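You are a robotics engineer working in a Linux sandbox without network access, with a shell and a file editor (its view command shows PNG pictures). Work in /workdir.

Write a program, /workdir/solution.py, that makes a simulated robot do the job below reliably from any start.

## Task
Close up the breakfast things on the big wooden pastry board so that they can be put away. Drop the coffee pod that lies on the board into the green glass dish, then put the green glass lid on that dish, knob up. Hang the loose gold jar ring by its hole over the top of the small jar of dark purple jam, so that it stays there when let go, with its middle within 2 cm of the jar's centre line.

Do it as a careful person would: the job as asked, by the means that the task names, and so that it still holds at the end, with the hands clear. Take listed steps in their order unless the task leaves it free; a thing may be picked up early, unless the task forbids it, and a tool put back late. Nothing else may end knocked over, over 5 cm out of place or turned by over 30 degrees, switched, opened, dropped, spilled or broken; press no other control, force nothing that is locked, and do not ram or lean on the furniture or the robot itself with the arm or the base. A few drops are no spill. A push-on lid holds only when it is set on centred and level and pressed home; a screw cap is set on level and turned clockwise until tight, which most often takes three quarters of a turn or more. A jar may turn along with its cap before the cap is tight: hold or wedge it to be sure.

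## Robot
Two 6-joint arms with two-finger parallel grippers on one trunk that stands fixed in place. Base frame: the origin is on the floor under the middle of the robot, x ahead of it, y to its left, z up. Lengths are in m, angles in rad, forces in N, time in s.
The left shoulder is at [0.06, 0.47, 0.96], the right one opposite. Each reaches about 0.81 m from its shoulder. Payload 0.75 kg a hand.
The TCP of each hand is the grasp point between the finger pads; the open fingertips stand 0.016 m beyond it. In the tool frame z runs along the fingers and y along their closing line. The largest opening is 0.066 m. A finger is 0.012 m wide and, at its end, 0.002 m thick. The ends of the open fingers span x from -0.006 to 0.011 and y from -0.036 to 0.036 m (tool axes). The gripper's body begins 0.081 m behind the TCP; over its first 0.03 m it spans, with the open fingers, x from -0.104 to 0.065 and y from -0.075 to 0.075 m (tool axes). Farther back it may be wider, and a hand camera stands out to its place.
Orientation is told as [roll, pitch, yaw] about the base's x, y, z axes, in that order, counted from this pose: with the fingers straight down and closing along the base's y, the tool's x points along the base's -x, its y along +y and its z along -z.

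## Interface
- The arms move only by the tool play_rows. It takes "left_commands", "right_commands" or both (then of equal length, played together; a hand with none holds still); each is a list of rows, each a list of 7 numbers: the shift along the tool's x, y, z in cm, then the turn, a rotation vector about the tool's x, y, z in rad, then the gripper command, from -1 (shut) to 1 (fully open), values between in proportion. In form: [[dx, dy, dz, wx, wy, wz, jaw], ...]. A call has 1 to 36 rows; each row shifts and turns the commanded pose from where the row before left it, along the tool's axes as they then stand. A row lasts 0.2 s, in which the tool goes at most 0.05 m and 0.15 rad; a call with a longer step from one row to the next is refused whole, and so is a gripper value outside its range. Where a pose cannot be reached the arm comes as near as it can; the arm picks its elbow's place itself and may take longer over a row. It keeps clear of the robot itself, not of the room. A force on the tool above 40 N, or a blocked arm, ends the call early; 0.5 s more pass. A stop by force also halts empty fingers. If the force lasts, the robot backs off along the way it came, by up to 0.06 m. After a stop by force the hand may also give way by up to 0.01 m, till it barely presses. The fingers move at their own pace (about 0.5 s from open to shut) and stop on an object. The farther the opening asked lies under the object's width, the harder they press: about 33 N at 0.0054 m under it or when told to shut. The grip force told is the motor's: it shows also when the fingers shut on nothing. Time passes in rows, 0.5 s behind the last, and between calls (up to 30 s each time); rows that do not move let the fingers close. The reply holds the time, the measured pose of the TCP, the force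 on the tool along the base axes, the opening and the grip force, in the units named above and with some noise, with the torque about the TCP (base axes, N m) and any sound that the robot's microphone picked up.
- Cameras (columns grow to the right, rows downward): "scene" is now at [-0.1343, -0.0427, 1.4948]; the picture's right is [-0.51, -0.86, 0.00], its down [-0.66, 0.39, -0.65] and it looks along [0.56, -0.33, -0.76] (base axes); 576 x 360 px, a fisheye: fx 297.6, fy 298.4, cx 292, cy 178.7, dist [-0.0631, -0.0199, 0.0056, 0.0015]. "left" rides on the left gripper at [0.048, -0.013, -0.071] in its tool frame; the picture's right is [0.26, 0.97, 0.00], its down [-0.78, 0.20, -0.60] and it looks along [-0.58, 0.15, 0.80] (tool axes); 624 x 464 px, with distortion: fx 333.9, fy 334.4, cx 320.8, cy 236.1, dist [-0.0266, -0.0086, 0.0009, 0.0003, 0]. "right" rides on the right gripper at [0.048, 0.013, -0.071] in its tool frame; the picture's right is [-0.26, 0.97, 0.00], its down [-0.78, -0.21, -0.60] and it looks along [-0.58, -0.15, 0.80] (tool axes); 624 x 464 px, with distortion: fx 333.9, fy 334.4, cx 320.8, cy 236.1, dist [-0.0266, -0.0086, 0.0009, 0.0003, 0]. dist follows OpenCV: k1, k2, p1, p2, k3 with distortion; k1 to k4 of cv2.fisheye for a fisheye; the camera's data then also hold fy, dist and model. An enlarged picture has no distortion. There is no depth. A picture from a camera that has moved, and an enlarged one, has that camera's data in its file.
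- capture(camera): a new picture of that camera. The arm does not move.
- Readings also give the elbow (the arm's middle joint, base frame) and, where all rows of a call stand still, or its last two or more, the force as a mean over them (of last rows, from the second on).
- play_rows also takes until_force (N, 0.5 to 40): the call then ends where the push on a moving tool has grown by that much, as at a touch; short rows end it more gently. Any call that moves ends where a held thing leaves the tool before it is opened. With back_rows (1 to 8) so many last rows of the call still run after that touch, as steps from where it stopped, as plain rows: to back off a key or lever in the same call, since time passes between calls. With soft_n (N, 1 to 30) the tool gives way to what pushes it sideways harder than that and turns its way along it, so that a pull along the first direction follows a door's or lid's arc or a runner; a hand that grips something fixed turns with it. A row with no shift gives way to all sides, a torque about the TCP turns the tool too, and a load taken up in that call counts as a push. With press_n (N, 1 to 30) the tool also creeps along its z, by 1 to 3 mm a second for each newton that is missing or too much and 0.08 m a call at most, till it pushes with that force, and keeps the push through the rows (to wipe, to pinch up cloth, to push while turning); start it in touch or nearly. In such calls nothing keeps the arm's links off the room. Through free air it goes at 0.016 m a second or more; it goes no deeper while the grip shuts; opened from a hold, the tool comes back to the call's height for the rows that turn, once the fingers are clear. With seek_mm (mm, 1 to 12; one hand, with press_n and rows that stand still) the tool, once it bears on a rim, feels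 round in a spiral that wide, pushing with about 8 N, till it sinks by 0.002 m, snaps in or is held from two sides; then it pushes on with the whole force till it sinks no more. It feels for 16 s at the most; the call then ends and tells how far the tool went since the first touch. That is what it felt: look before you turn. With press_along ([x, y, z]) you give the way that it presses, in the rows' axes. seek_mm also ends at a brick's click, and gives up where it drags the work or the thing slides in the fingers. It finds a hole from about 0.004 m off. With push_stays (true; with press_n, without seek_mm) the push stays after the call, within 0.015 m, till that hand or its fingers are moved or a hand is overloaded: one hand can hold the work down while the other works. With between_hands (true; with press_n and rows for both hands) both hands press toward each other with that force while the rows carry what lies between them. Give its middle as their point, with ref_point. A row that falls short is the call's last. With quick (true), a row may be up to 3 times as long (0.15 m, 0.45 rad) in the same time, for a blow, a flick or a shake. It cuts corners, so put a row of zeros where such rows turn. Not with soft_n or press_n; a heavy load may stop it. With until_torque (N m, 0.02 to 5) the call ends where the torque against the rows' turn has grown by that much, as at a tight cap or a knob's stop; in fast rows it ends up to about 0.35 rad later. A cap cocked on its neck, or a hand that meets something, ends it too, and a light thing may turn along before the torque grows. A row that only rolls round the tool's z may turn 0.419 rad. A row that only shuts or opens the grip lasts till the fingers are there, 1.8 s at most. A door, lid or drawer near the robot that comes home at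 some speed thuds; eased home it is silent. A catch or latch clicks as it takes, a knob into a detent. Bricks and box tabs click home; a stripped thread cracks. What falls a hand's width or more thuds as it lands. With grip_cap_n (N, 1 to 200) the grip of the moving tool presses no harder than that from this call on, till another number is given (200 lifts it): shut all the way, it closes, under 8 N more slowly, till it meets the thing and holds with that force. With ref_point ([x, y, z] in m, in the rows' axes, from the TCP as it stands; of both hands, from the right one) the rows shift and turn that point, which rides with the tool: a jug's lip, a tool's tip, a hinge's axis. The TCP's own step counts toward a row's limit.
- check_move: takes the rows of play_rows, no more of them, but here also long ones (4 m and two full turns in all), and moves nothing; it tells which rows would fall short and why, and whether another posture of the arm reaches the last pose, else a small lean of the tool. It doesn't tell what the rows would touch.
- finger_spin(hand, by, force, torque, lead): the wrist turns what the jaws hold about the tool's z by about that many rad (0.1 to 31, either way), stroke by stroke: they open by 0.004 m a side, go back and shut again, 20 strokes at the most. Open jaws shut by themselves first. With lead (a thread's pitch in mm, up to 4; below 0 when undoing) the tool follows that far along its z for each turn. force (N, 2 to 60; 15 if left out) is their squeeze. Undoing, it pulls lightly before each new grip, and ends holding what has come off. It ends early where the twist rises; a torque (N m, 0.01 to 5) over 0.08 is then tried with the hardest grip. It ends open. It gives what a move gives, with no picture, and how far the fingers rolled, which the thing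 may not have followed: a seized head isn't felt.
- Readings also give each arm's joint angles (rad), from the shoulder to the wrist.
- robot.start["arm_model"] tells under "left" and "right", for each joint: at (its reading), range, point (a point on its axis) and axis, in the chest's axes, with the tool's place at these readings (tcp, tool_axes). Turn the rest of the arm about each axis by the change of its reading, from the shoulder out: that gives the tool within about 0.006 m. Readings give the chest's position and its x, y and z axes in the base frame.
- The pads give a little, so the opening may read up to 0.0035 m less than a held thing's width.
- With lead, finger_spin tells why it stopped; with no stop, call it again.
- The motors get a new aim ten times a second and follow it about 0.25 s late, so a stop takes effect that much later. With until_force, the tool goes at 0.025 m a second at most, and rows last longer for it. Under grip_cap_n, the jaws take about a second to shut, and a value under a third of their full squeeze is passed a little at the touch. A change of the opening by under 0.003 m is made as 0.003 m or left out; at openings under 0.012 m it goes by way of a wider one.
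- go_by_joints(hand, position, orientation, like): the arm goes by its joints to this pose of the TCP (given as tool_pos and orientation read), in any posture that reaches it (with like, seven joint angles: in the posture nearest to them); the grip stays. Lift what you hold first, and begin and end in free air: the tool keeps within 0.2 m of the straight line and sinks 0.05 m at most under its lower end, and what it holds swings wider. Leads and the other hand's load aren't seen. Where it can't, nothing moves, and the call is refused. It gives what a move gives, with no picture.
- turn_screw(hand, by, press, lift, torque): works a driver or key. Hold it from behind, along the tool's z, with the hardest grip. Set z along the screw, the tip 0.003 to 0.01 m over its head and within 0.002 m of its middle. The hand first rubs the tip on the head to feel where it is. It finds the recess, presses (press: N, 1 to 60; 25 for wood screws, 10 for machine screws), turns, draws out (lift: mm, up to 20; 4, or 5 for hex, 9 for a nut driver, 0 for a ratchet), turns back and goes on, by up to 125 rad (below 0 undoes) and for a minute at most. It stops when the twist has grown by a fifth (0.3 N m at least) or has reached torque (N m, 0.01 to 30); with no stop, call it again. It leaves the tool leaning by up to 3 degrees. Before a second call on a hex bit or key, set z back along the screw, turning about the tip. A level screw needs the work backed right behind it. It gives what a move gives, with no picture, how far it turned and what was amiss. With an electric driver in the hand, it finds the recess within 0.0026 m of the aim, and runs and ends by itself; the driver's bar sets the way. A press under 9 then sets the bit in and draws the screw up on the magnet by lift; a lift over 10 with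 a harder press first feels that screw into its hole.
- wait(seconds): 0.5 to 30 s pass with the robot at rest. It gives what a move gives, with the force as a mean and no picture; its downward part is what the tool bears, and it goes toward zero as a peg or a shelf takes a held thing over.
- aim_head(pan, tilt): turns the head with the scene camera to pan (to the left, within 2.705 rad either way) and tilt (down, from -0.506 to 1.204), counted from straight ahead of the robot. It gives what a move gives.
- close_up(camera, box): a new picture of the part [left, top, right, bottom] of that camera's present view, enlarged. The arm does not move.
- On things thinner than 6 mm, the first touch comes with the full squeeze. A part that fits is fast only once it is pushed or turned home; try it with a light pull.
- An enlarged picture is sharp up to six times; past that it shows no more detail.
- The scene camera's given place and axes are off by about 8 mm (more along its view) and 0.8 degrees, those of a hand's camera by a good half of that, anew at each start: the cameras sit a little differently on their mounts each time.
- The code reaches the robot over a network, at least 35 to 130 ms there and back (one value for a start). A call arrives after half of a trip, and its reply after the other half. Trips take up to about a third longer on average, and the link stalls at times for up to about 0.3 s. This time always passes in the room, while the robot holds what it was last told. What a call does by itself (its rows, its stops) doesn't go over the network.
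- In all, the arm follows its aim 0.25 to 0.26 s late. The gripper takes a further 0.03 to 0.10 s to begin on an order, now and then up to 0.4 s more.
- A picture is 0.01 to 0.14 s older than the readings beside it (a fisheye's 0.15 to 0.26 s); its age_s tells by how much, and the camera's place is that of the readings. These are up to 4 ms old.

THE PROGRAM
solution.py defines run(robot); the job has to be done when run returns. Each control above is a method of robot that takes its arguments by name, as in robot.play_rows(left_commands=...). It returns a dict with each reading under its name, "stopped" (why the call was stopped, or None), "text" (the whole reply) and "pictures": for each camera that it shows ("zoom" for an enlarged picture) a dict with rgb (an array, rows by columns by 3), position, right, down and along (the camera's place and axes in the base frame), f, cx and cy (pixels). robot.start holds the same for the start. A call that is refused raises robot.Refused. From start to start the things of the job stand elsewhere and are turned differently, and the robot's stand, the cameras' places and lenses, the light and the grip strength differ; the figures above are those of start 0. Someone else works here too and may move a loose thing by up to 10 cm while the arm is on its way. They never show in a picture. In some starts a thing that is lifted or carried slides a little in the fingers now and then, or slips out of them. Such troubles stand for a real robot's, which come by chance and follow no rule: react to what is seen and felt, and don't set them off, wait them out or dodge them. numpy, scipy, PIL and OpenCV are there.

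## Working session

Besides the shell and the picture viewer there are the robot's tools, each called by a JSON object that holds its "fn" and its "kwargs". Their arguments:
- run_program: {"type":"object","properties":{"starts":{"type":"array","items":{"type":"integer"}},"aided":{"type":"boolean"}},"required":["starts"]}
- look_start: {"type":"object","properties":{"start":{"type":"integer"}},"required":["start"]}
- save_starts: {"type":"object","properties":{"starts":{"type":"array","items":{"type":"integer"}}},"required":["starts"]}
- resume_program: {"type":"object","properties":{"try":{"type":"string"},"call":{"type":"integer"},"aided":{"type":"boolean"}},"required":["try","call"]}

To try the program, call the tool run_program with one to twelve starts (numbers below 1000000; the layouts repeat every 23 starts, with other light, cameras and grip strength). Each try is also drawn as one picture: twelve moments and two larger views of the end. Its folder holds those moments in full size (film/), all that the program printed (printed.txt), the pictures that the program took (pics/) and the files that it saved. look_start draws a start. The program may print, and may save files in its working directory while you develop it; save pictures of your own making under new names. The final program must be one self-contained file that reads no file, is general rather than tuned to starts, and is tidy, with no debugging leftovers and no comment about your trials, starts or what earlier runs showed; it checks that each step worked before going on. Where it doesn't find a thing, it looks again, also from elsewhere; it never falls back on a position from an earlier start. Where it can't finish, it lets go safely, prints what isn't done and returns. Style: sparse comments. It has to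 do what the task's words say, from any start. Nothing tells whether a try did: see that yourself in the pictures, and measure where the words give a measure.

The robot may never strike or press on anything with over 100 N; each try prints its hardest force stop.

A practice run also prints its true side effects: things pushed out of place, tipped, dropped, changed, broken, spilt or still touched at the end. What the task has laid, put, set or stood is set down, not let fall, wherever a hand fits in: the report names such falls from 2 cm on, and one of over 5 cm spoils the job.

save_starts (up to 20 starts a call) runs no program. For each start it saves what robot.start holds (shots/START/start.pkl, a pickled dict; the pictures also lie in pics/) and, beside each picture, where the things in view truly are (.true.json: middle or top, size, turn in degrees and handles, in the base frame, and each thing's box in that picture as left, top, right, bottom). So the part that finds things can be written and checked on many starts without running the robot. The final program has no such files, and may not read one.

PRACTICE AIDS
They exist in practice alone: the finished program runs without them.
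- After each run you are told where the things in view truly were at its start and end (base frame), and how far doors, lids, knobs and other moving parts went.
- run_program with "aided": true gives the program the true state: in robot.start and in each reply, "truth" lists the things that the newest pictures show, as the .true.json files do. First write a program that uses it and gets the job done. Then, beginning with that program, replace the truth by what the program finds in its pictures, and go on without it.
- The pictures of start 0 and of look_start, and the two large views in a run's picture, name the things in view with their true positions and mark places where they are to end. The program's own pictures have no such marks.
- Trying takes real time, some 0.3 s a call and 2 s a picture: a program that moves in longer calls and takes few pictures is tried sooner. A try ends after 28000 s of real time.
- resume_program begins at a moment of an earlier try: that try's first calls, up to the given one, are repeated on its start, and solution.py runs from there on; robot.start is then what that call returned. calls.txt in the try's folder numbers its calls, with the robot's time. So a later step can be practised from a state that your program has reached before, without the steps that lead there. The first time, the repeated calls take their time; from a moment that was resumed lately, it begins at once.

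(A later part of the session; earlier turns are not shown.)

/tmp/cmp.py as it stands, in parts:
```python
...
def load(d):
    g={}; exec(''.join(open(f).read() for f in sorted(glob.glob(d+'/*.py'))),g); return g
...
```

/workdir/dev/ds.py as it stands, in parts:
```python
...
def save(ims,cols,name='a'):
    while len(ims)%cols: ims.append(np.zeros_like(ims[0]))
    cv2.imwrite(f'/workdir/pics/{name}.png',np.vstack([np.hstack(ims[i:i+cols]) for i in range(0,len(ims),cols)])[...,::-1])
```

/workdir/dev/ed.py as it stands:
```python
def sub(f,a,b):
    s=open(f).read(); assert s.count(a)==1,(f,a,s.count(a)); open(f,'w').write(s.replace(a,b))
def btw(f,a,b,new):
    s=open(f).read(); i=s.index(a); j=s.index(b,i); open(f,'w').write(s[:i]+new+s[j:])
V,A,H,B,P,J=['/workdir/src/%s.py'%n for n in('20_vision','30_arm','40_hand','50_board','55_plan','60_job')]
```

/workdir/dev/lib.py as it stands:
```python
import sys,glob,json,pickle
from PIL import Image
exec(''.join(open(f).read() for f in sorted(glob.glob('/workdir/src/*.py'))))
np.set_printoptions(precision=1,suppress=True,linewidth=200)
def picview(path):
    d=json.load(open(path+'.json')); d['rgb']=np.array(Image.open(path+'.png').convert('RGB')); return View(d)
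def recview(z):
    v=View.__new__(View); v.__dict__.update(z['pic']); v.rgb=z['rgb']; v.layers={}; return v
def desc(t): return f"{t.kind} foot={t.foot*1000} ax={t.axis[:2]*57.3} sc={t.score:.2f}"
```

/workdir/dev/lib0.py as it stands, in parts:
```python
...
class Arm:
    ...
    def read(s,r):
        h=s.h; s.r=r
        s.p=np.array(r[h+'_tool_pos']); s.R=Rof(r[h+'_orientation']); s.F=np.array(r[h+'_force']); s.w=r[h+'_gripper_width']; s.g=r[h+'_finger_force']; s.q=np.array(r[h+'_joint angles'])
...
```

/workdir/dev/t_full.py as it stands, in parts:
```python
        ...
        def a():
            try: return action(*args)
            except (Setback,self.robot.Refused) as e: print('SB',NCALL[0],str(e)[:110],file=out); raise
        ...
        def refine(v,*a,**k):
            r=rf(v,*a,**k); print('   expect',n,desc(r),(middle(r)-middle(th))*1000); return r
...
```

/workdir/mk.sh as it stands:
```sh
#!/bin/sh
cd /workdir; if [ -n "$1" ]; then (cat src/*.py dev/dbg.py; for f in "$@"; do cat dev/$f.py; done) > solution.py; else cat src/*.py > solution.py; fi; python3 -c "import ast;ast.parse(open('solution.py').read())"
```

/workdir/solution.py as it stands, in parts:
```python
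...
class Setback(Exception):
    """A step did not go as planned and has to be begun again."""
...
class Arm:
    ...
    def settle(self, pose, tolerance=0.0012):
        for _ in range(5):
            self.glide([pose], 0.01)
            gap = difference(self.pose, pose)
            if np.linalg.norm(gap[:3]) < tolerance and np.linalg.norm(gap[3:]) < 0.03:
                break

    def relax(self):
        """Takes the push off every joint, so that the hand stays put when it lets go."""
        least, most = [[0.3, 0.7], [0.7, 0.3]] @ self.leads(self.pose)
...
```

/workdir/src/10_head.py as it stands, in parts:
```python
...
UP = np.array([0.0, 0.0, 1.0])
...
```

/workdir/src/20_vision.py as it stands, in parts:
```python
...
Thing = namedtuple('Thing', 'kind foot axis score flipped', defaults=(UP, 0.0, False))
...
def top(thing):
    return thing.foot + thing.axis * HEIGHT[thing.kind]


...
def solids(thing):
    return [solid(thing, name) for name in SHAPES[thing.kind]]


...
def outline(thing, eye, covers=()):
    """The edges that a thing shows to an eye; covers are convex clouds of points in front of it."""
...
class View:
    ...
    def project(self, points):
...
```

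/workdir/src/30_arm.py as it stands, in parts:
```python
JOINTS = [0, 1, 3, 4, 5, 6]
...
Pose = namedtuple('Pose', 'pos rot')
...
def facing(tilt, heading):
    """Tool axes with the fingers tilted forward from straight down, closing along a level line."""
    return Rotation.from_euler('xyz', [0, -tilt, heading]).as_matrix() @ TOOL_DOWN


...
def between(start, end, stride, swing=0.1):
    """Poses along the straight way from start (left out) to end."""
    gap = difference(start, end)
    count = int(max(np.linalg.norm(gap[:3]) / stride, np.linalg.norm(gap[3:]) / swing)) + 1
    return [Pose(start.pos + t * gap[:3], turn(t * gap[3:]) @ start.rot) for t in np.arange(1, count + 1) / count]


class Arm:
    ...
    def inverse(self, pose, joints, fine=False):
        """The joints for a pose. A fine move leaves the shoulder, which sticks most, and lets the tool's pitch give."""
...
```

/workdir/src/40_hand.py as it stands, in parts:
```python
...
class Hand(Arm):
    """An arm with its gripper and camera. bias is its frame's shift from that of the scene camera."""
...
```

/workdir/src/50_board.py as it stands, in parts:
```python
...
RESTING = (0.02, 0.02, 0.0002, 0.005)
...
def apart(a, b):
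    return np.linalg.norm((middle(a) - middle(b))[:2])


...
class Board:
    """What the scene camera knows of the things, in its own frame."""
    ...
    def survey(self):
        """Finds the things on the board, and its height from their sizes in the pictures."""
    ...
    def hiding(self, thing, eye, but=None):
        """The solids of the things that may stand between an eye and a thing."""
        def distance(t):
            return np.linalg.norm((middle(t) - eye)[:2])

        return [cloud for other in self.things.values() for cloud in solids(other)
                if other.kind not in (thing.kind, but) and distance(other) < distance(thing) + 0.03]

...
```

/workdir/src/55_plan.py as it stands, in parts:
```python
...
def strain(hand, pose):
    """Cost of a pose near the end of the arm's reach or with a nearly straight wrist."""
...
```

{"fn": "run_program", "kwargs": {"starts": [0,5,8,12,15,19], "aided": true}}

```text
start 0: the program ran to its end; ended at 103 s after 78 calls; force stops 0; side effects: none; picture: runs/072_start0/film.png
truly, at the start (base frame, m): coffee pod middle [0.485, 0.135, 0.956], turned 0.0 degrees; candy dish middle [0.505, -0.085, 0.967], turned 0.0 degrees; candy dish lid middle [0.505, -0.235, 0.983], turned 0.0 degrees; jar ring middle [0.487, 0.04, 0.942], turned 0.0 degrees; preserve jar middle [0.58, 0.03, 0.98], turned 0.0 degrees
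truly, at the end (base frame, m): coffee pod middle [0.485, 0.135, 0.956], turned 0.0 degrees; candy dish middle [0.527, -0.106, 0.967], turned 0.0 degrees; candy dish lid middle [0.505, -0.235, 0.983], turned 0.0 degrees; jar ring middle [0.577, 0.035, 1.025], turned -13.0 degrees; preserve jar middle [0.58, 0.03, 0.98], turned 1.0 degrees
truly, parts that move: island top drawer slides from 0 (shut) to 410 (open) mm: 0 at the start, 0 to 0 on the way, 0 at the end
o8.0 o10.1 -2,-1,19|13 e -1,-1,18.9|12  -4,1,-2|14 e -2,2,-1.9|13  [-9.1  5.3] w1.4 el1.41
END [-3.  5. 45.] 32 | [-5.  1. 45.] 31 0.82
Done

start 5: the program ran to its end; ended at 315 s after 199 calls; force stops 1, the hardest at 47 N; side effects: ramekin was pushed out of place; candy dish was pushed out of place; preserve was pushed out of place; picture: runs/072_start5/film.png
truly, at the start (base frame, m): coffee pod middle [0.38, 0.185, 0.956], turned 0.0 degrees; candy dish middle [0.4, -0.035, 0.967], turned 0.0 degrees; candy dish lid middle [0.4, -0.185, 0.983], turned 0.0 degrees; jar ring middle [0.382, 0.09, 0.942], turned 0.0 degrees; preserve jar middle [0.475, 0.08, 0.98], turned 0.0 degrees; ramekin middle [0.47, 0.195, 0.957], turned 0.0 degrees
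truly, at the end (base frame, m): coffee pod middle [0.38, 0.185, 0.956], turned 0.0 degrees; candy dish middle [0.466, -0.038, 0.967], turned -19.0 degrees; candy dish lid middle [0.4, -0.185, 0.983], turned 0.0 degrees; jar ring middle [0.52, 0.111, 0.968], turned 4.0 degrees; preserve jar middle [0.493, 0.168, 0.98], turned -7.0 degrees; ramekin middle [0.503, 0.251, 0.957], turned 12.0 degrees
truly, parts that move: island top drawer slides from 0 (shut) to 410 (open) mm: 0 at the start, 0 to 0 on the way, 0 at the end
o7.6 o8.0 -14,16,0|3 e -14,20,-1.0|3  -3,-1,-4|13 e -44,33,-6.0|8  [-10.6  -1.5] w2.1 el1.83
o5.8 16,-35,32|22 e -22,18,32.6|21  -9,-16,20|20 e -47,40,21.4|21  [10.1 32.6] w1.8 el0.83
o7.0 -55,10,68|26 e -94,69,68.7|27  SB 137 the left arm was stopped: stopped in row 24 (left hand): the held thing left the tool; the commanded pose is n
END [ 27. -57. -12.] 90 | None
SB 172 the lid cannot be seen from the side
FIND scene False [ 27. -57. -12.] 90
FIND left [  35. -107.  -38.] 0 False 0.57 [ 27. -57. -12.] 90
SB 197 there is no room to take the ring
END [ 27. -57. -12.] 90 | None
Not done

start 8: the program ran to its end; ended at 100 s after 77 calls; force stops 0; side effects: none; picture: runs/072_start8/film.png
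truly, at the start (base frame, m): coffee pod middle [0.457, 0.235, 0.956], turned 0.0 degrees; candy dish middle [0.477, 0.015, 0.967], turned 0.0 degrees; candy dish lid middle [0.477, -0.135, 0.983], turned 0.0 degrees; jar ring middle [0.459, 0.14, 0.942], turned 0.0 degrees; preserve jar middle [0.552, 0.13, 0.98], turned 0.0 degrees; ramekin middle [0.547, 0.245, 0.957], turned 0.0 degrees
truly, at the end (base frame, m): coffee pod middle [0.457, 0.235, 0.956], turned 0.0 degrees; candy dish middle [0.477, 0.015, 0.967], turned 0.0 degrees; candy dish lid middle [0.477, -0.135, 0.983], turned 0.0 degrees; jar ring middle [0.546, 0.135, 1.025], turned -17.0 degrees; preserve jar middle [0.552, 0.129, 0.98], turned 1.0 degrees; ramekin middle [0.547, 0.245, 0.957], turned 0.0 degrees
truly, parts that move: island top drawer slides from 0 (shut) to 410 (open) mm: 0 at the start, 0 to 0 on the way, 0 at the end
o5.4 o6.9 -3,1,17|16 e -1,0,17.8|16  -8,1,1|17 e -6,1,0.7|17  [-8.1  9.6] w1.4 el1.79
END [-6.  6. 45.] 37 | [-7.  5. 44.] 37 0.85
Done

start 12: the program ran to its end; ended at 103 s after 82 calls; force stops 0; side effects: none; picture: runs/072_start12/film.png
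truly, at the start (base frame, m): coffee pod middle [0.555, 0.226, 0.956], turned 0.0 degrees; candy dish middle [0.575, 0.006, 0.967], turned 0.0 degrees; candy dish lid middle [0.575, -0.144, 0.983], turned 0.0 degrees; jar ring middle [0.557, 0.131, 0.942], turned 0.0 degrees; preserve jar middle [0.65, 0.121, 0.98], turned 0.0 degrees
truly, at the end (base frame, m): coffee pod middle [0.555, 0.226, 0.956], turned 0.0 degrees; candy dish middle [0.575, 0.006, 0.967], turned 0.0 degrees; candy dish lid middle [0.575, -0.144, 0.983], turned 0.0 degrees; jar ring middle [0.646, 0.124, 1.025], turned -7.0 degrees; preserve jar middle [0.65, 0.117, 0.98], turned 6.0 degrees
truly, parts that move: island top drawer slides from 0 (shut) to 410 (open) mm: 0 at the start, 0 to 0 on the way, 0 at the end
o8.8 o8.3 -2,-3,18|10 e 0,-1,17.9|10  -3,2,-3|11 e -1,-1,-3.3|11  [-9.5  2.9] w1.7 el1.27
END [-4.  7. 45.] 37 | [-6.  7. 44.] 40 0.87
Done

start 15: the program ran to its end; ended at 171 s after 147 calls; force stops 0; side effects: none; picture: runs/072_start15/film.png
truly, at the start (base frame, m): coffee pod middle [0.503, 0.135, 0.956], turned 0.0 degrees; candy dish middle [0.523, -0.085, 0.967], turned 0.0 degrees; candy dish lid middle [0.523, -0.235, 0.983], turned 0.0 degrees; jar ring middle [0.505, 0.04, 0.942], turned 0.0 degrees; preserve jar middle [0.598, 0.03, 0.98], turned 0.0 degrees
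truly, at the end (base frame, m): coffee pod middle [0.503, 0.135, 0.956], turned 0.0 degrees; candy dish middle [0.523, -0.085, 0.967], turned 0.0 degrees; candy dish lid middle [0.523, -0.235, 0.983], turned 0.0 degrees; jar ring middle [0.594, 0.033, 1.027], turned -4.0 degrees; preserve jar middle [0.596, 0.03, 0.98], turned -1.0 degrees
truly, parts that move: island top drawer slides from 0 (shut) to 410 (open) mm: 0 at the start, 0 to 0 on the way, 0 at the end
o4.9 o7.7 o8.8 SB 59 the ring cannot be held level over the jar
END [-89.  11. -38.] 0 | None
o6.8 o9.6 -3,2,20|17 e -2,2,20.5|17  -4,2,-5|18 e -4,1,-4.7|18  [-14.2   4.8] w1.5 el1.32
END [-2.  3. 47.] 18 | [-3. -2. 48.] 18 0.85
Done

start 19: the program ran to its end; ended at 239 s after 141 calls; force stops 0; side effects: none; picture: runs/072_start19/film.png
truly, at the start (base frame, m): coffee pod middle [0.555, 0.159, 0.956], turned 0.0 degrees; candy dish middle [0.575, -0.061, 0.967], turned 0.0 degrees; candy dish lid middle [0.575, -0.211, 0.983], turned 0.0 degrees; jar ring middle [0.557, 0.064, 0.942], turned 0.0 degrees; preserve jar middle [0.65, 0.054, 0.98], turned 0.0 degrees
truly, at the end (base frame, m): coffee pod middle [0.555, 0.159, 0.956], turned 0.0 degrees; candy dish middle [0.575, -0.061, 0.967], turned 0.0 degrees; candy dish lid middle [0.575, -0.211, 0.983], turned 0.0 degrees; jar ring middle [0.654, 0.051, 1.025], turned -10.0 degrees; preserve jar middle [0.658, 0.045, 0.98], turned 3.0 degrees
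truly, parts that move: island top drawer slides from 0 (shut) to 410 (open) mm: 0 at the start, 0 to 0 on the way, 0 at the end
o9.2 o9.1 0,-4,17|7 e 0,-2,17.1|7  -3,1,1|9 e 1,-1,1.2|8  [-3.1  5.6] w1.4 el0.94
o9.3 1,-2,18|9 e 2,-1,18.2|9  -3,1,-4|14 e 1,0,-3.6|13  [-10.6   3.4] w1.6 el0.97
o10.8 -4,-3,21|15 e -1,-2,20.7|15  -6,3,-3|18 e -0,-1,-3.2|19  [-13.4   6.9] w1.4 el1.06
o11.2 -3,-2,19|17 e -0,-2,18.8|17  -5,1,-2|19 e 1,0,-2.1|20  [-12.5   8.2] w1.4 el1.04
END [-4.  6. 45.] 37 | [-5.  2. 44.] 38 0.82
Done
```

```bash
cd /workdir; sed -n '7,50p' runs/072_start5/log.txt | cut -c1-190
```

```text
PICK ring 22
   expect 76 ring mid=[391.4  85.  946.6] ax=[-0.2  0. ] sc=0.64 err=[ 9.4 -5.   4.6] ttilt=0 [ 0.3 -0.   0. ]
    6 hand  ring mid=[380.9  93.7 938.2] ax=[-4.   0.7] sc=0.71 err=[-1.1  3.7 -3.8] ttilt=0 d [-10.3   8.7  -8.4]
    7 hand  ring mid=[381.3  93.8 937.8] ax=[ 0.4 -0.1] sc=0.67 err=[-0.7  3.8 -4.2] ttilt=0 d [ 4.8 -0.8  3.5]
    8 hand  ring mid=[382.9  94.1 939.4] ax=[ 0.3 -0.1] sc=0.70 err=[ 0.9  4.1 -2.6] ttilt=0 d [1.4 0.4 1.2]
     glide 37 [0.6 0.3 0.9] dj [-56.  -3. 115. -18.] lead [-35.9 -12.3   5.8   2.7] L [ -1.7 -36.2   1.8 -12.1] el 2.08
    9 hand  ring mid=[384.6  98.9 961.5] ax=[ 1.1 -0.6] sc=0.90 err=[-1.4  2.9 -1.5] ttilt=0 d [ 1.9 -0.3  1.2]
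  w left [ 58.3 -35.6] 0.0018 held [12.4 32.1  7.5] bias [-10.6   9.3  -7.8] lean [ 0.4  3.3 -0. ]
   expect 63 jar mid=[486.1  74.8 984.5] ax=[-0.1  0. ] sc=0.69 err=[11.1 -5.2  4.5] ttilt=0 [ 0.1 -0.  -0. ]
    10 scene jar mid=[483.3  85.2 981.1] ax=[1.  1.8] sc=0.78 err=[8.3 5.2 1.1] ttilt=0 d [-2.7 10.3 -3.4]
    11 scene jar mid=[485.8  76.3 984.2] ax=[ 0. -0.] sc=0.80 err=[10.8 -3.7  4.2] ttilt=0 d [-0.1  1.4 -0.3]
     glide 46 [-28.2  -1.3 -11.8] dj [-104. -147.  760. -372.] lead [  52.2  -79.6 -488.3 -285. ] L [ 36.  -37.    1.8 -59.4] el 1.93
     glide 47 [ -2.9  12.3 -14.6] dj [ 26. -22. -14.  -5.] lead [  64.  -104.3 -515.7 -273.6] L [ 40.  -37.9   1.8 -62. ] el 1.91
     glide 48 [ -9.3   5.8 -14.1] dj [ 0. -2. 96. -5.] lead [  68.1 -106.1 -611.  -317.9] L [ 40.  -37.9   1.8 -62. ] el 1.91
     glide 49 [ -9.4   5.5 -14.5] dj [ 2.  0. 33. -2.] lead [  67.  -105.  -635.6 -316. ] L [ 40.  -37.9   1.8 -62. ] el 1.91
     glide 50 [ -8.9   5.  -14.5] dj [  1.  -4. -25.   9.] lead [  64.6 -101.3 -617.5 -322.9] L [ 40.  -38.    1.8 -62. ] el 1.90
     glide 51 [ -8.4   3.7 -14.1] dj [  4.  -5. -33.   3.] lead [  61.2  -96.9 -592.7 -327.3] L [ 40.  -38.2   1.8 -62. ] el 1.90
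    12 hand  ring mid=[ 454.1  100.1 1050.8] ax=[-2.7  3.8] sc=0.91 err=[-0.9  2.1  0.8] ttilt=5 d [-0.1 -0.7 -0.2]
    13 scene ring mid=[ 462.    93.7 1057.1] ax=[-2.   3.9] sc=0.51 err=[ 7.  -4.3  7.1] ttilt=5 d [-2.7  2.9 -1.6]
   expect 59 jar mid=[486.1  74.8 984.5] ax=[-0.1  0. ] sc=0.57 err=[11.1 -5.2  4.5] ttilt=0 [0.1 0.  0. ]
    14 scene ring mid=[ 461.    99.3 1055.7] ax=[-3.7  3.1] sc=0.41 err=[6.  1.3 5.7] ttilt=5 d [-1.4  5.6 -1.2]
    15 scene ring mid=[ 462.8   96.7 1054.5] ax=[-3.7  3.9] sc=0.89 err=[ 7.8 -1.3  4.5] ttilt=5 d [ 0.4  3.  -2.3]
     glide 57 [ -5.7  13.7 -18.1] dj [  87.  -75. -420.  260.] lead [   40.2   -65.4 -1260.   -276. ] L [ 40.  -41.    1.8 -62. ] el 1.82
     glide 58 [ -6.7  12.4 -18.3] dj [ 4. -9. 43.  9.] lead [  38.  -61.  583. -311.] L [ 38.6 -41.2   1.8 -61.3] el 1.81
     glide 59 [ -7.8  15.4 -18.2] dj [-9. 11. 14. -5.] lead [  46.3  -67.7 -561.8 -293.7] L [ 40.  -40.8   1.8 -62. ] el 1.82
     glide 60 [ -8.3  13.8 -18.2] dj [ 2. -2. -2. -2.] lead [  45.3  -70.2 -526.1 -298.5] L [ 40.  -40.9   1.8 -62. ] el 1.82
     glide 61 [ -8.5  13.2 -18.4] dj [  1.  -2. -10.   7.] lead [   43.5   -64.2 -1533.7  -300.7] L [ 40.  -41.    1.8 -62. ] el 1.82
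    16 scene ring mid=[ 470.5   94.6 1036.5] ax=[-2.   1.3] sc=0.00 err=[ 7.5 -2.4  2.5] ttilt=3 d [0. 0. 0.]
    17 scene ring mid=[ 471.4   94.8 1037.7] ax=[-1.9  1.6] sc=0.85 err=[ 8.4 -2.2  3.7] ttilt=3 d [0.9 0.3 1.2]
     glide 64 [-30.6  -4.3 -17.8] dj [  72.   -7. -325.  283.] lead [  23.1   20.1 -481.  -242.9] L [ 28.2 -42.4  14.6 -62. ] el 1.81
     glide 65 [-21.4  15.1 -18.5] dj [-23.  28.  16.   3.] lead [ -35.1    5.  -495.5 -259.8] L [ 28.2 -37.    7.9 -62. ] el 1.84
     glide 66 [ -8.    7.5 -15. ] dj [ 35. -49. -30. -15.] lead [  -0.5  -23.3 -458.5 -243.5] L [  8.1 -38.4   7.9 -34.9] el 1.79
     glide 67 [-18.6  14.3 -18. ] dj [-28.  37.  41.  19.] lead [ -38.5   11.8 -510.1 -263.6] L [  8.1 -38.1  10.6 -34.9] el 1.83
     glide 68 [-12.4  12.7 -15.2] dj [  9. -16. -16. -12.] lead [  -2.2  -15.2 -485.5 -249.7] L [  0.9 -38.5  10.6 -21.1] el 1.81
     glide 70 [-12.7  15.1 -13.6] dj [  5.  14. -28.  14.] lead [  -7.2   -8.  -475.2 -253.8] L [  0.9 -38.4  10.6 -21.1] el 1.83
     glide 72 [-12.8  17.2  -8. ] dj [ -9.   4.   0. -27.] lead [   2.1  -13.4 -491.4 -249.2] L [  0.9 -38.2  10.6 -21.1] el 1.83
     glide 74 [-14.9  15.1  -4.8] dj [-15.   0.  45. -89.] lead [  17.8  -17.6 -568.5 -257. ] L [  0.9 -37.9  10.6 -21.1] el 1.83
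     glide 76 [-20.3  14.5  -2.9] dj [-26.  31.  14. -50.] lead [  43.5  -33.4 -628.9 -269.4] L [  0.9 -37.   10.6 -21.1] el 1.86
    18 scene ring mid=[ 440.1  107.  1029. ] ax=[-3.1  0.7] sc=0.00 err=[ 7.1 -1.  -1. ] ttilt=13 d [0. 0. 0.]
    19 scene ring mid=[ 441.3  107.8 1032.9] ax=[-8.8 -1.3] sc=0.68 err=[ 8.3 -0.2  2.9] ttilt=13 d [1.3 0.8 3.8]
     glide 80 [ 9.4 42.8  0.2] dj [  0. -98. 170. 297.] lead [ -64.8   33.6 -121.4 -313.7] L [  0.9 -38.9  10.6 -21.1] el 1.73
    20 hand  ring mid=[ 431.   156.2 1049.4] ax=[-8.3 -2.4] sc=0.91 err=[-3.   2.2 -2.6] ttilt=12 d [0.2 0.2 1.4]
    21 scene ring mid=[ 441.5  153.3 1057.6] ax=[-8.3 -2.4] sc=0.00 err=[ 7.5 -0.7  5.6] ttilt=12 d [0. 0. 0.]
    22 scene ring mid=[ 441.4  154.2 1056.6] ax=[-11.1  -0.6] sc=0.88 err=[7.4 0.2 4.6] ttilt=12 d [-0.1  0.9 -1. ]
```

```bash
cd /workdir; cat > /tmp/w.py <<'EOF'
exec(open('/workdir/dev/lib.py').read())
np.set_printoptions(precision=2)
class R: start=pickle.load(open('/workdir/shots/5/start.pkl','rb'))
h=Hand(R,'left'); print(h.model['range'][JOINTS].tolist())
for hd in (-30,-45,-60):
  for t in (46,52,58,64,70,76):
    p=Pose(np.array([0.46,0.08,1.06]),facing(np.radians(t),np.radians(hd))); j=h.joints
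    for q in between(h.pose,p,0.02): j=h.inverse(q,j)
    print(hd,t,j,'%.1f'%strain(h,p))
EOF
python3 /tmp/w.py; grep -m3 "  F " runs/072_start5/log.txt; ls runs/072_start5/pics | sed -n '40,60p' | tr '\n' ' '
```

```text
[[-3.05433, 3.05433], [-1.81514, 1.22173], [0.03491, 3.10669], [-3.05433, 3.05433], [-1.8326, 2.19911], [-3.05433, 3.05433]]
-30 46 [ 0.86  0.22  1.49 -0.38  0.7   0.53] 0.0
-30 52 [ 0.87  0.19  1.59 -0.53  0.55  0.68] 0.0
-30 58 [ 0.88  0.16  1.68 -0.78  0.43  0.92] 0.0
-30 64 [ 0.89  0.15  1.76 -1.17  0.35  1.32] 0.3
-30 70 [ 0.89  0.15  1.83 -1.67  0.35  1.81] 0.3
-30 76 [ 0.9   0.16  1.89 -2.08  0.42  2.22] 0.0
-45 46 [ 0.77  0.2   1.51  0.02  0.62 -0.03] 0.0
-45 52 [ 0.77  0.17  1.62  0.03  0.45 -0.04] 0.0
-45 58 [ 0.77  0.14  1.71  0.06  0.28 -0.06] 0.8
-45 64 [ 0.77  0.13  1.79  0.16  0.11 -0.17] 3.3
-45 70 [ 0.77  0.13  1.86 -0.26 -0.07  0.25] 4.5
-45 76 [ 0.77  0.14  1.92 -3.22  0.24  3.21] 1.4
-60 46 [ 0.68  0.22  1.48  0.41  0.71 -0.58] 0.0
-60 52 [ 0.67  0.19  1.58  0.57  0.57 -0.73] 0.0
-60 58 [ 0.66  0.17  1.67  0.82  0.46 -0.98] 0.0
-60 64 [ 0.65  0.16  1.75  1.19  0.39 -1.35] 0.1
-60 70 [ 0.64  0.16  1.82  1.64  0.38 -1.79] 0.1
-60 76 [ 0.63  0.17  1.88  2.02  0.45 -2.17] 0.0
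      F 120 left [12.5, -25.3, 0.8] [0.4062, 0.127, 1.1124] [0.417, -1.433, 0.642] [1.121, 0.939, 0.0, 0.468, -1.531, 2.194, 1.405]
      F 144 right [-24.5, 2.7, -13.5] [0.5223, -0.3445, 1.1436] [0.026, -0.791, 1.63] [-0.033, 0.466, 0.0, 0.826, 0.824, 1.857, -1.433]
028_zoom.png 029_left.json 029_left.png 032_left.json 032_left.png 037_left.json 037_left.png 042_left.json 042_left.png 046_right.json 046_right.png 047_zoom.json 047_zoom.png 048_zoom.json 048_zoom.png 049_zoom.json 049_zoom.png 050_zoom.json 050_zoom.png 059_left.json 059_left.png 
```

```bash
cd /workdir; cat > /tmp/e5.py <<'EOF'
exec(open('/workdir/dev/ed.py').read())
sub(A,'''np.linalg.norm(gap[3:]) < 0.03:
                break
''','''np.linalg.norm(gap[3:]) < 0.03:
                break
        if np.linalg.norm(gap[:3]) > 0.012:
            raise Setback(f'the {self.side} arm does not get to its goal')
''')
EOF
python3 /tmp/e5.py; ./mk.sh; awk 'length>120' solution.py; python3 -m pyflakes solution.py 2>&1 | head; wc -l solution.py; cp solution.py bak/solution_073.py
```

```text
python3.13: No module named pyflakes
1183 solution.py
```

{"fn": "run_program", "kwargs": {"starts": [112,113,114,115,116,117,118,119,120,121,122,123]}}

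```text
start 112: the program ran to its end; ended at 181 s after 155 calls; force stops 0; side effects: none; picture: runs/073_start112/film.png
truly, at the start (base frame, m): coffee pod middle [0.481, 0.135, 0.956], turned 0.0 degrees; candy dish middle [0.501, -0.085, 0.967], turned 0.0 degrees; candy dish lid middle [0.501, -0.235, 0.983], turned 0.0 degrees; jar ring middle [0.483, 0.04, 0.942], turned 0.0 degrees; preserve jar middle [0.576, 0.03, 0.98], turned 0.0 degrees
truly, at the end (base frame, m): candy dish middle [0.501, -0.085, 0.967], turned 0.0 degrees; candy dish lid middle [0.5, -0.083, 1.049], turned 34.0 degrees; jar ring middle [0.574, 0.034, 1.025], turned -20.0 degrees; preserve jar middle [0.578, 0.03, 0.98], turned -4.0 degrees
truly, parts that move: island top drawer slides from 0 (shut) to 410 (open) mm: 0 at the start, 0 to 0 on the way, 0 at the end
Done.

start 113: the program ran to its end; ended at 262 s after 218 calls; force stops 0; side effects: none; picture: runs/073_start113/film.png
truly, at the start (base frame, m): coffee pod middle [0.505, 0.185, 0.956], turned 0.0 degrees; candy dish middle [0.525, -0.035, 0.967], turned 0.0 degrees; candy dish lid middle [0.525, -0.185, 0.983], turned 0.0 degrees; jar ring middle [0.507, 0.09, 0.942], turned 0.0 degrees; preserve jar middle [0.6, 0.08, 0.98], turned 0.0 degrees
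truly, at the end (base frame, m): candy dish middle [0.525, -0.035, 0.967], turned 0.0 degrees; candy dish lid middle [0.526, -0.032, 1.049], turned 29.0 degrees; jar ring middle [0.604, 0.08, 1.004], turned 10.0 degrees; preserve jar middle [0.603, 0.079, 0.98], turned 4.0 degrees
truly, parts that move: island top drawer slides from 0 (shut) to 410 (open) mm: 0 at the start, 0 to 0 on the way, 0 at the end
Setback: the lid has been moved
Done.

start 114: the program ran to its end; ended at 243 s after 178 calls; force stops 0; side effects: none; picture: runs/073_start114/film.png
truly, at the start (base frame, m): coffee pod middle [0.451, 0.235, 0.956], turned 0.0 degrees; candy dish middle [0.471, 0.015, 0.967], turned 0.0 degrees; candy dish lid middle [0.471, -0.135, 0.983], turned 0.0 degrees; jar ring middle [0.453, 0.14, 0.942], turned 0.0 degrees; preserve jar middle [0.546, 0.13, 0.98], turned 0.0 degrees; ramekin middle [0.541, 0.245, 0.957], turned 0.0 degrees
truly, at the end (base frame, m): candy dish middle [0.471, 0.015, 0.967], turned 0.0 degrees; candy dish lid middle [0.471, 0.013, 1.049], turned 26.0 degrees; jar ring middle [0.548, 0.13, 1.004], turned -23.0 degrees; preserve jar middle [0.545, 0.13, 0.98], turned 2.0 degrees; ramekin middle [0.541, 0.245, 0.957], turned 0.0 degrees
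truly, parts that move: island top drawer slides from 0 (shut) to 410 (open) mm: 0 at the start, 0 to 0 on the way, 0 at the end
Done.

start 115: the program ran to its end; ended at 192 s after 168 calls; force stops 0; side effects: none; picture: runs/073_start115/film.png
truly, at the start (base frame, m): coffee pod middle [0.485, 0.135, 0.956], turned 0.0 degrees; candy dish middle [0.505, -0.085, 0.967], turned 0.0 degrees; candy dish lid middle [0.505, -0.235, 0.983], turned 0.0 degrees; jar ring middle [0.487, 0.04, 0.942], turned 0.0 degrees; preserve jar middle [0.58, 0.03, 0.98], turned 0.0 degrees
truly, at the end (base frame, m): candy dish middle [0.505, -0.085, 0.967], turned 0.0 degrees; candy dish lid middle [0.505, -0.087, 1.049], turned 28.0 degrees; jar ring middle [0.586, 0.031, 1.027], turned -32.0 degrees; preserve jar middle [0.582, 0.032, 0.98], turned 7.0 degrees
truly, parts that move: island top drawer slides from 0 (shut) to 410 (open) mm: 0 at the start, 0 to 0 on the way, 0 at the end
Done.

start 116: the program ran to its end; ended at 185 s after 155 calls; force stops 0; side effects: none; picture: runs/073_start116/film.png
truly, at the start (base frame, m): coffee pod middle [0.421, 0.135, 0.956], turned 0.0 degrees; candy dish middle [0.441, -0.085, 0.967], turned 0.0 degrees; candy dish lid middle [0.441, -0.235, 0.983], turned 0.0 degrees; jar ring middle [0.423, 0.04, 0.942], turned 0.0 degrees; preserve jar middle [0.516, 0.03, 0.98], turned 0.0 degrees; ramekin middle [0.511, 0.145, 0.957], turned 0.0 degrees
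truly, at the end (base frame, m): candy dish middle [0.441, -0.085, 0.967], turned 0.0 degrees; candy dish lid middle [0.445, -0.084, 1.049], turned 39.0 degrees; jar ring middle [0.511, 0.024, 1.004], turned -39.0 degrees; preserve jar middle [0.51, 0.025, 0.98], turned 4.0 degrees; ramekin middle [0.511, 0.145, 0.957], turned 0.0 degrees
truly, parts that move: island top drawer slides from 0 (shut) to 410 (open) mm: 0 at the start, 0 to 0 on the way, 0 at the end
Done.

start 117: the program ran to its end; ended at 346 s after 306 calls; force stops 0; side effects: none; picture: runs/073_start117/film.png
truly, at the start (base frame, m): coffee pod middle [0.38, 0.135, 0.956], turned 0.0 degrees; candy dish middle [0.4, -0.085, 0.967], turned 0.0 degrees; candy dish lid middle [0.4, -0.235, 0.983], turned 0.0 degrees; jar ring middle [0.382, 0.04, 0.942], turned 0.0 degrees; preserve jar middle [0.475, 0.03, 0.98], turned 0.0 degrees; ramekin middle [0.47, 0.145, 0.957], turned 0.0 degrees
truly, at the end (base frame, m): candy dish middle [0.4, -0.085, 0.967], turned 0.0 degrees; candy dish lid middle [0.4, -0.082, 1.049], turned 42.0 degrees; jar ring middle [0.476, 0.034, 1.024], turned 20.0 degrees; preserve jar middle [0.469, 0.037, 0.98], turned 10.0 degrees; ramekin middle [0.47, 0.145, 0.957], turned 0.0 degrees
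truly, parts that move: island top drawer slides from 0 (shut) to 410 (open) mm: 0 at the start, 0 to 0 on the way, 0 at the end
Setback: the dish has been moved
Setback: the dish has been moved
Setback: the dish has been moved
Done.

start 118: the program ran to its end; ended at 243 s after 216 calls; force stops 0; side effects: none; picture: runs/073_start118/film.png
truly, at the start (base frame, m): coffee pod middle [0.441, 0.235, 0.956], turned 0.0 degrees; candy dish middle [0.461, 0.015, 0.967], turned 0.0 degrees; candy dish lid middle [0.461, -0.135, 0.983], turned 0.0 degrees; jar ring middle [0.443, 0.14, 0.942], turned 0.0 degrees; preserve jar middle [0.536, 0.13, 0.98], turned 0.0 degrees; ramekin middle [0.531, 0.245, 0.957], turned 0.0 degrees
truly, at the end (base frame, m): candy dish middle [0.461, 0.015, 0.967], turned 0.0 degrees; candy dish lid middle [0.462, 0.013, 1.049], turned 26.0 degrees; jar ring middle [0.541, 0.132, 1.004], turned 20.0 degrees; preserve jar middle [0.538, 0.132, 0.98], turned -7.0 degrees; ramekin middle [0.531, 0.245, 0.957], turned 0.0 degrees
truly, parts that move: island top drawer slides from 0 (shut) to 410 (open) mm: 0 at the start, 0 to 0 on the way, 0 at the end
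Setback: the ring has slid to the ends of the fingers
Done.

start 119: the program ran to its end; ended at 246 s after 212 calls; force stops 0; side effects: none; picture: runs/073_start119/film.png
truly, at the start (base frame, m): coffee pod middle [0.459, 0.135, 0.956], turned 0.0 degrees; candy dish middle [0.479, -0.085, 0.967], turned 0.0 degrees; candy dish lid middle [0.479, -0.235, 0.983], turned 0.0 degrees; jar ring middle [0.461, 0.04, 0.942], turned 0.0 degrees; preserve jar middle [0.554, 0.03, 0.98], turned 0.0 degrees
truly, at the end (base frame, m): candy dish middle [0.479, -0.085, 0.967], turned 0.0 degrees; candy dish lid middle [0.481, -0.084, 1.049], turned 37.0 degrees; jar ring middle [0.554, 0.031, 1.004], turned -37.0 degrees; preserve jar middle [0.553, 0.031, 0.98], turned 2.0 degrees
truly, parts that move: island top drawer slides from 0 (shut) to 410 (open) mm: 0 at the start, 0 to 0 on the way, 0 at the end
Setback: the ring has slid to the ends of the fingers
Done.

start 120: the program ran to its end; ended at 278 s after 268 calls; force stops 0; side effects: none; picture: runs/073_start120/film.png
truly, at the start (base frame, m): coffee pod middle [0.38, 0.185, 0.956], turned 0.0 degrees; candy dish middle [0.4, -0.035, 0.967], turned 0.0 degrees; candy dish lid middle [0.4, -0.185, 0.983], turned 0.0 degrees; jar ring middle [0.382, 0.09, 0.942], turned 0.0 degrees; preserve jar middle [0.475, 0.08, 0.98], turned 0.0 degrees; ramekin middle [0.47, 0.195, 0.957], turned 0.0 degrees
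truly, at the end (base frame, m): coffee pod middle [0.403, -0.035, 0.963], turned -47.0 degrees; candy dish middle [0.4, -0.035, 0.967], turned 0.0 degrees; candy dish lid middle [0.405, -0.182, 0.983], turned 0.0 degrees; jar ring middle [0.382, 0.09, 0.942], turned 0.0 degrees; preserve jar middle [0.475, 0.08, 0.98], turned 0.0 degrees; ramekin middle [0.47, 0.195, 0.957], turned 0.0 degrees
truly, parts that move: island top drawer slides from 0 (shut) to 410 (open) mm: 0 at the start, 0 to 0 on the way, 0 at the end
Setback: the dish has been moved
Setback: the dish has been moved
Setback: the dish has been moved
Setback: the dish has been moved
Setback: the dish has been moved
Setback: the dish has been moved
Not done: lid onto dish, ring onto jar

start 121: the program ran to its end; ended at 186 s after 151 calls; force stops 0; side effects: none; picture: runs/073_start121/film.png
truly, at the start (base frame, m): coffee pod middle [0.389, 0.235, 0.956], turned 0.0 degrees; candy dish middle [0.409, 0.015, 0.967], turned 0.0 degrees; candy dish lid middle [0.409, -0.135, 0.983], turned 0.0 degrees; jar ring middle [0.391, 0.14, 0.942], turned 0.0 degrees; preserve jar middle [0.484, 0.13, 0.98], turned 0.0 degrees; ramekin middle [0.479, 0.245, 0.957], turned 0.0 degrees
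truly, at the end (base frame, m): candy dish middle [0.409, 0.015, 0.967], turned 0.0 degrees; candy dish lid middle [0.408, 0.013, 1.049], turned 17.0 degrees; jar ring middle [0.482, 0.122, 1.004], turned 24.0 degrees; preserve jar middle [0.479, 0.122, 0.98], turned -2.0 degrees; ramekin middle [0.479, 0.245, 0.957], turned 0.0 degrees
truly, parts that move: island top drawer slides from 0 (shut) to 410 (open) mm: 0 at the start, 0 to 0 on the way, 0 at the end
Done.

start 122: the program ran to its end; ended at 236 s after 177 calls; force stops 0; side effects: none; picture: runs/073_start122/film.png
truly, at the start (base frame, m): coffee pod middle [0.394, 0.135, 0.956], turned 0.0 degrees; candy dish middle [0.414, -0.085, 0.967], turned 0.0 degrees; candy dish lid middle [0.414, -0.235, 0.983], turned 0.0 degrees; jar ring middle [0.396, 0.04, 0.942], turned 0.0 degrees; preserve jar middle [0.489, 0.03, 0.98], turned 0.0 degrees; ramekin middle [0.484, 0.145, 0.957], turned 0.0 degrees
truly, at the end (base frame, m): candy dish middle [0.414, -0.085, 0.967], turned 0.0 degrees; candy dish lid middle [0.413, -0.085, 1.049], turned 35.0 degrees; jar ring middle [0.496, 0.034, 1.004], turned 10.0 degrees; preserve jar middle [0.495, 0.033, 0.98], turned 1.0 degrees; ramekin middle [0.484, 0.145, 0.957], turned 0.0 degrees
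truly, parts that move: island top drawer slides from 0 (shut) to 410 (open) mm: 0 at the start, 0 to 0 on the way, 0 at the end
Done.

start 123: the program ran to its end; ended at 225 s after 186 calls; force stops 0; side effects: none; picture: runs/073_start123/film.png
truly, at the start (base frame, m): coffee pod middle [0.457, 0.235, 0.956], turned 0.0 degrees; candy dish middle [0.477, 0.015, 0.967], turned 0.0 degrees; candy dish lid middle [0.477, -0.135, 0.983], turned 0.0 degrees; jar ring middle [0.459, 0.14, 0.942], turned 0.0 degrees; preserve jar middle [0.552, 0.13, 0.98], turned 0.0 degrees; ramekin middle [0.547, 0.245, 0.957], turned 0.0 degrees
truly, at the end (base frame, m): candy dish middle [0.477, 0.015, 0.967], turned 0.0 degrees; candy dish lid middle [0.476, 0.014, 1.049], turned -7.0 degrees; jar ring middle [0.55, 0.134, 1.004], turned -32.0 degrees; preserve jar middle [0.548, 0.136, 0.98], turned -13.0 degrees; ramekin middle [0.547, 0.245, 0.957], turned 0.0 degrees
truly, parts that move: island top drawer slides from 0 (shut) to 410 (open) mm: 0 at the start, 0 to 0 on the way, 0 at the end
Setback: the right arm was stopped: stopped in row 11 (right hand): the held thing left the tool; the commanded pose is now the measured one
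Done.
```

```bash
cd /workdir; awk '{printf "%s:%s ", $1, substr($4,1,2)}' runs/073_start120/calls.txt | cut -c300-800; echo;  awk '{printf "%s:%s ", $1, substr($4,1,2)}' runs/073_start117/calls.txt | cut -c300-800; echo; cat dev/mont.py
```

```text
:cl 53:cl 54:cl 55:cl 56:cl 57:cl 58:cl 59:cl 60:cl 61:pl 62:pl 63:pl 64:cl 65:ca 66:pl 67:pl 68:ca 69:pl 70:ca 71:pl 72:pl 73:pl 74:ca 75:pl 76:pl 77:pl 78:pl 79:pl 80:pl 81:ca 82:cl 83:cl 84:pl 85:pl 86:pl 87:pl 88:pl 89:pl 90:pl 91:go 92:pl 93:cl 94:cl 95:cl 96:cl 97:cl 98:cl 99:cl 100:pl 101:pl 102:cl 103:ca 104:pl 105:pl 106:ca 107:pl 108:ca 109:pl 110:pl 111:pl 112:ca 113:pl 114:pl 115:ca 116:cl 117:cl 118:pl 119:pl 120:pl 121:pl 122:pl 123:pl 124:pl 125:go 126:pl 127:cl 128:cl 129:cl 130:c

:pl 53:pl 54:pl 55:pl 56:go 57:pl 58:cl 59:cl 60:cl 61:cl 62:cl 63:cl 64:cl 65:cl 66:cl 67:cl 68:cl 69:cl 70:cl 71:cl 72:cl 73:cl 74:pl 75:pl 76:cl 77:ca 78:pl 79:pl 80:pl 81:ca 82:pl 83:pl 84:ca 85:pl 86:pl 87:pl 88:ca 89:pl 90:pl 91:pl 92:ca 93:cl 94:cl 95:pl 96:pl 97:pl 98:pl 99:pl 100:pl 101:pl 102:pl 103:pl 104:pl 105:pl 106:go 107:pl 108:cl 109:cl 110:cl 111:cl 112:cl 113:cl 114:cl 115:cl 116:cl 117:cl 118:cl 119:cl 120:cl 121:cl 122:cl 123:cl 124:pl 125:pl 126:cl 127:ca 128:pl 129:pl 130:p

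import sys,glob,os
from PIL import Image, ImageDraw
# usage: mont.py run pattern cols scale [idx...]
run=sys.argv[1]
if run=='last': run=sorted(glob.glob('/workdir/runs/*'))[-1]
elif not os.path.isdir(run): run=glob.glob(f'/workdir/runs/{run}_*')[0]
pats=sys.argv[2].split(','); cols=int(sys.argv[3]); sc=float(sys.argv[4])
f=sorted(sum([glob.glob(f'{run}/pics/*{p}*.png') for p in pats],[]))
if len(sys.argv)>5: f=[x for x in f if int(os.path.basename(x).split('_')[0]) in map(int,sys.argv[5:])]
else: f=[x for x in f if not os.path.basename(x).startswith('000')]
ims=[Image.open(x).convert('RGB') for x in f]
w=int(max(i.width for i in ims)*sc); h=int(max(i.height for i in ims)*sc)
im=Image.new('RGB',(w*cols,h*((len(f)+cols-1)//cols)))
for i,(x,a) in enumerate(zip(f,ims)):
    if 'left' in x or 'right' in x: a=a.rotate(180)
    a=a.resize((int(a.width*sc),int(a.height*sc)),Image.LANCZOS); ImageDraw.Draw(a).text((3,3),os.path.basename(x),fill=(0,255,255))
    im.paste(a,((i%cols)*w,(i//cols)*h))
im.save('/workdir/pics/a.png'); print(run,len(f),im.size)
```

```bash
cd /workdir; python3 - <<'EOF'
from PIL import Image
fs=['runs/073_start120/pics/059_zoom.png','runs/073_start120/pics/083_zoom.png','runs/073_start120/pics/117_zoom.png','runs/073_start117/pics/094_zoom.png']
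im=Image.new('RGB',(1280,320))
for i,f in enumerate(fs): im.paste(Image.open(f).convert('RGB').resize((320,320)),(320*i,0))
im.save('pics/a.png')
EOF
./mk.sh t_full
```

```text
Traceback (most recent call last):
  File "<stdin>", line 4, in <module>
FileNotFoundError: [Errno 2] No such file or directory: 'runs/073_start120/pics/083_zoom.png'
```

View /workdir/pics/a.png

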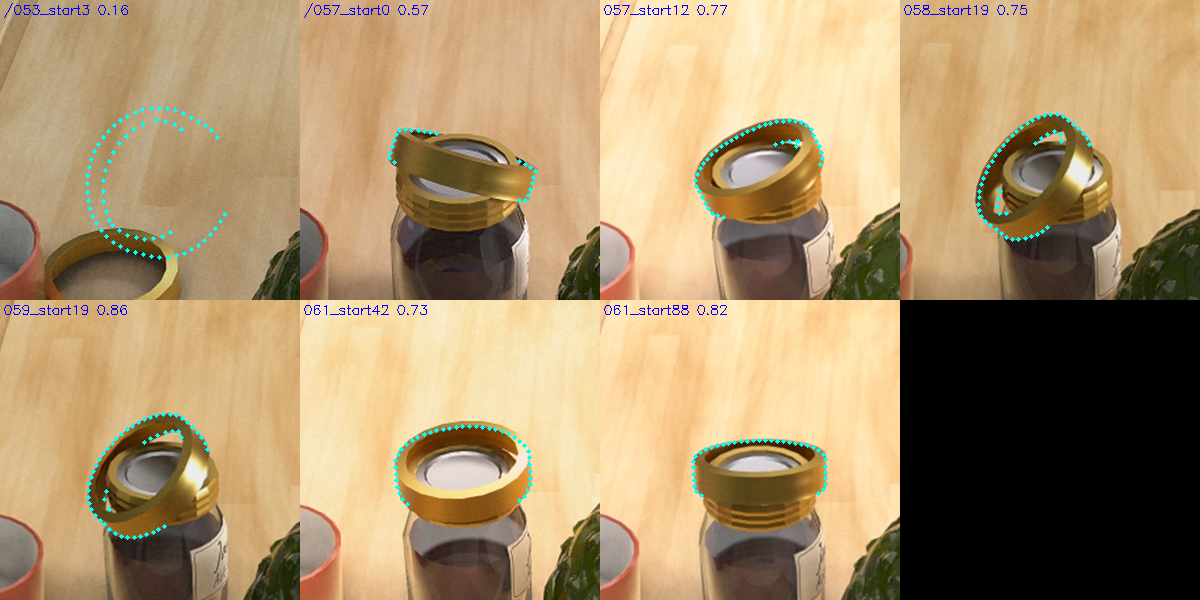

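```bash
cd /workdir; ls runs/073_start120/pics/*.png | xargs -n1 basename | sed 's/.png//' | sed -n '25,60p' | tr '\n' ' '; echo;  ls runs/073_start117/pics/*.png | xargs -n1 basename | sed 's/.png//' | sed -n '40,60p' | tr '\n' ' '
```

```text
041_left 046_left 047_zoom 048_zoom 057_zoom 058_zoom 059_zoom 060_zoom 061_zoom 062_zoom 063_zoom 064_zoom 065_zoom 066_zoom 067_zoom 072_zoom 073_right 077_right 079_right 084_right 092_right 093_zoom 094_zoom 107_zoom 108_zoom 109_zoom 110_zoom 111_zoom 112_zoom 113_zoom 117_zoom 118_right 121_right 124_right 128_right 132_right 
079_zoom 081_zoom 082_zoom 083_zoom 087_zoom 088_left 092_left 096_left 101_left 106_left 107_zoom 108_zoom 126_zoom 127_zoom 128_zoom 129_zoom 130_zoom 131_zoom 132_zoom 133_zoom 134_zoom 
```

```bash
cd /workdir; cat > /tmp/ex.py <<'EOF'
exec(open('/workdir/dev/lib.py').read())
fs=['runs/073_start120/pics/066_zoom','runs/073_start120/pics/093_zoom','runs/073_start120/pics/094_zoom','runs/073_start117/pics/108_zoom']
im=Image.new('RGB',(1280,320))
for i,f in enumerate(fs): im.paste(Image.open(f+'.png').convert('RGB').resize((320,320)),(320*i,0))
im.save('pics/a.png')
EOF
python3 /tmp/ex.py
```

```text
(no output)
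```

View /workdir/pics/a.png

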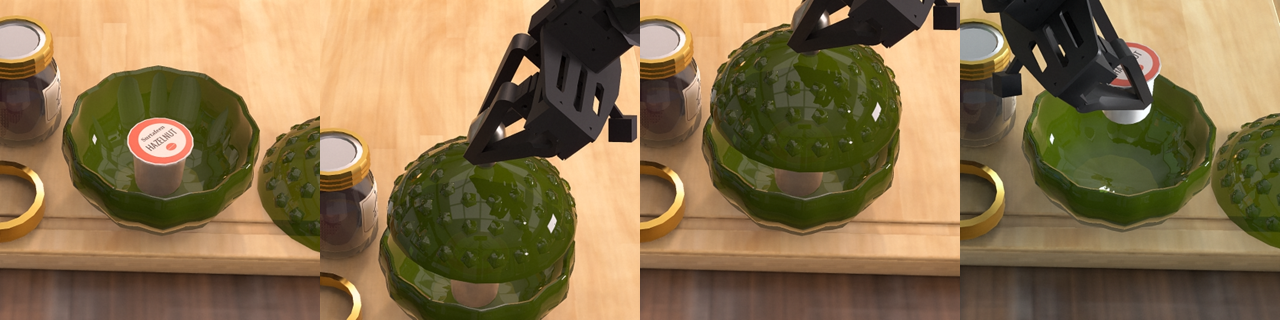

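```bash
cd /workdir; cat > /tmp/ex.py <<'EOF'
exec(open('/workdir/dev/lib.py').read())
def draw(v,t,cov,col,img):
    for p in v.project(outline(t,v.eye,cov).points): cv2.circle(img,tuple(int(round(x)) for x in p),2,col,-1)
out=[]
for run,a,bq,xy in (('120','066','094',(0.4,-0.035)),('117',None,'108',(0.4,-0.085))):
    d=f'runs/073_start{run}/pics/'; zs=sorted(glob.glob(d+'*_zoom.png'))
    class Rb:
        i=0
    b=Board(None); b.wide=picview(sorted(glob.glob(d+'*_scene.png'))[1][:-4])
    it=iter(zs); b.zoom=lambda s,r: picview(next(it)[:-4]); b.survey()
    print(run,b.level); [print('  ',desc(t)) for t in b.things.values()]
    v0=picview(zs[1][:-4]); t=b.things['dish']; t2=v0.refine(t,RESTING,b.hiding(t,v0.eye)); print(desc(t2))
    v=picview(d+bq+'_zoom'); cov=b.hiding(t,v.eye)+solids(Thing('lid',top(t)+0.02*UP))
    s=v.refine(t2,RESTING,cov); print('expect',desc(s),apart(s,t2))
    for vv,c in ((v0,[]),(v,cov)):
        img=vv.rgb.copy(); draw(vv,t2,c,(0,255,255),img)
        if c: draw(vv,s,c,(255,0,255),img)
        out.append(cv2.resize(img,(400,400),interpolation=cv2.INTER_AREA))
Image.fromarray(np.hstack(out[:3])).save('pics/a.png')
EOF
python3 /tmp/ex.py
```

```text
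120 0.9435367125607292
   dish foot=[403.5 -36.  943.5] ax=[ 0.1 -0. ] sc=0.78
   lid foot=[ 402.7 -184.6  943.5] ax=[-0. -0.] sc=0.63
   pod foot=[385.3 182.4 943.5] ax=[-0. -0.] sc=0.84
   ring foot=[385.1  88.2 943.5] ax=[-0.1 -0. ] sc=0.79
   jar foot=[479.   77.6 943.5] ax=[-0. -0.] sc=0.74
   ramekin foot=[476.2 192.7 943.5] ax=[-0.2 -0. ] sc=0.67
dish foot=[403.5 -36.  943.5] ax=[ 0.2 -0.1] sc=0.78
expect dish foot=[410.  -36.5 943.5] ax=[ 0.2 -0.1] sc=0.74 0.00659363637856861
117 0.927124388675688
   dish foot=[402.7 -88.8 927.1] ax=[0.1 0. ] sc=0.79
   lid foot=[ 402.1 -240.3  927.1] ax=[ 0.1 -0. ] sc=0.66
   pod foot=[383.  131.  927.1] ax=[0.1 0. ] sc=0.81
   ring foot=[382.   35.9 927.1] ax=[0. 0.] sc=0.79
   jar foot=[477.1  25.6 927.1] ax=[0.1 0. ] sc=0.75
   ramekin foot=[472.  140.3 927.1] ax=[0.1 0.1] sc=0.67
dish foot=[402.6 -88.8 927.1] ax=[0.1 0. ] sc=0.78
expect dish foot=[409.  -89.4 927.1] ax=[0.1 0. ] sc=0.72 0.006418966364886782
```

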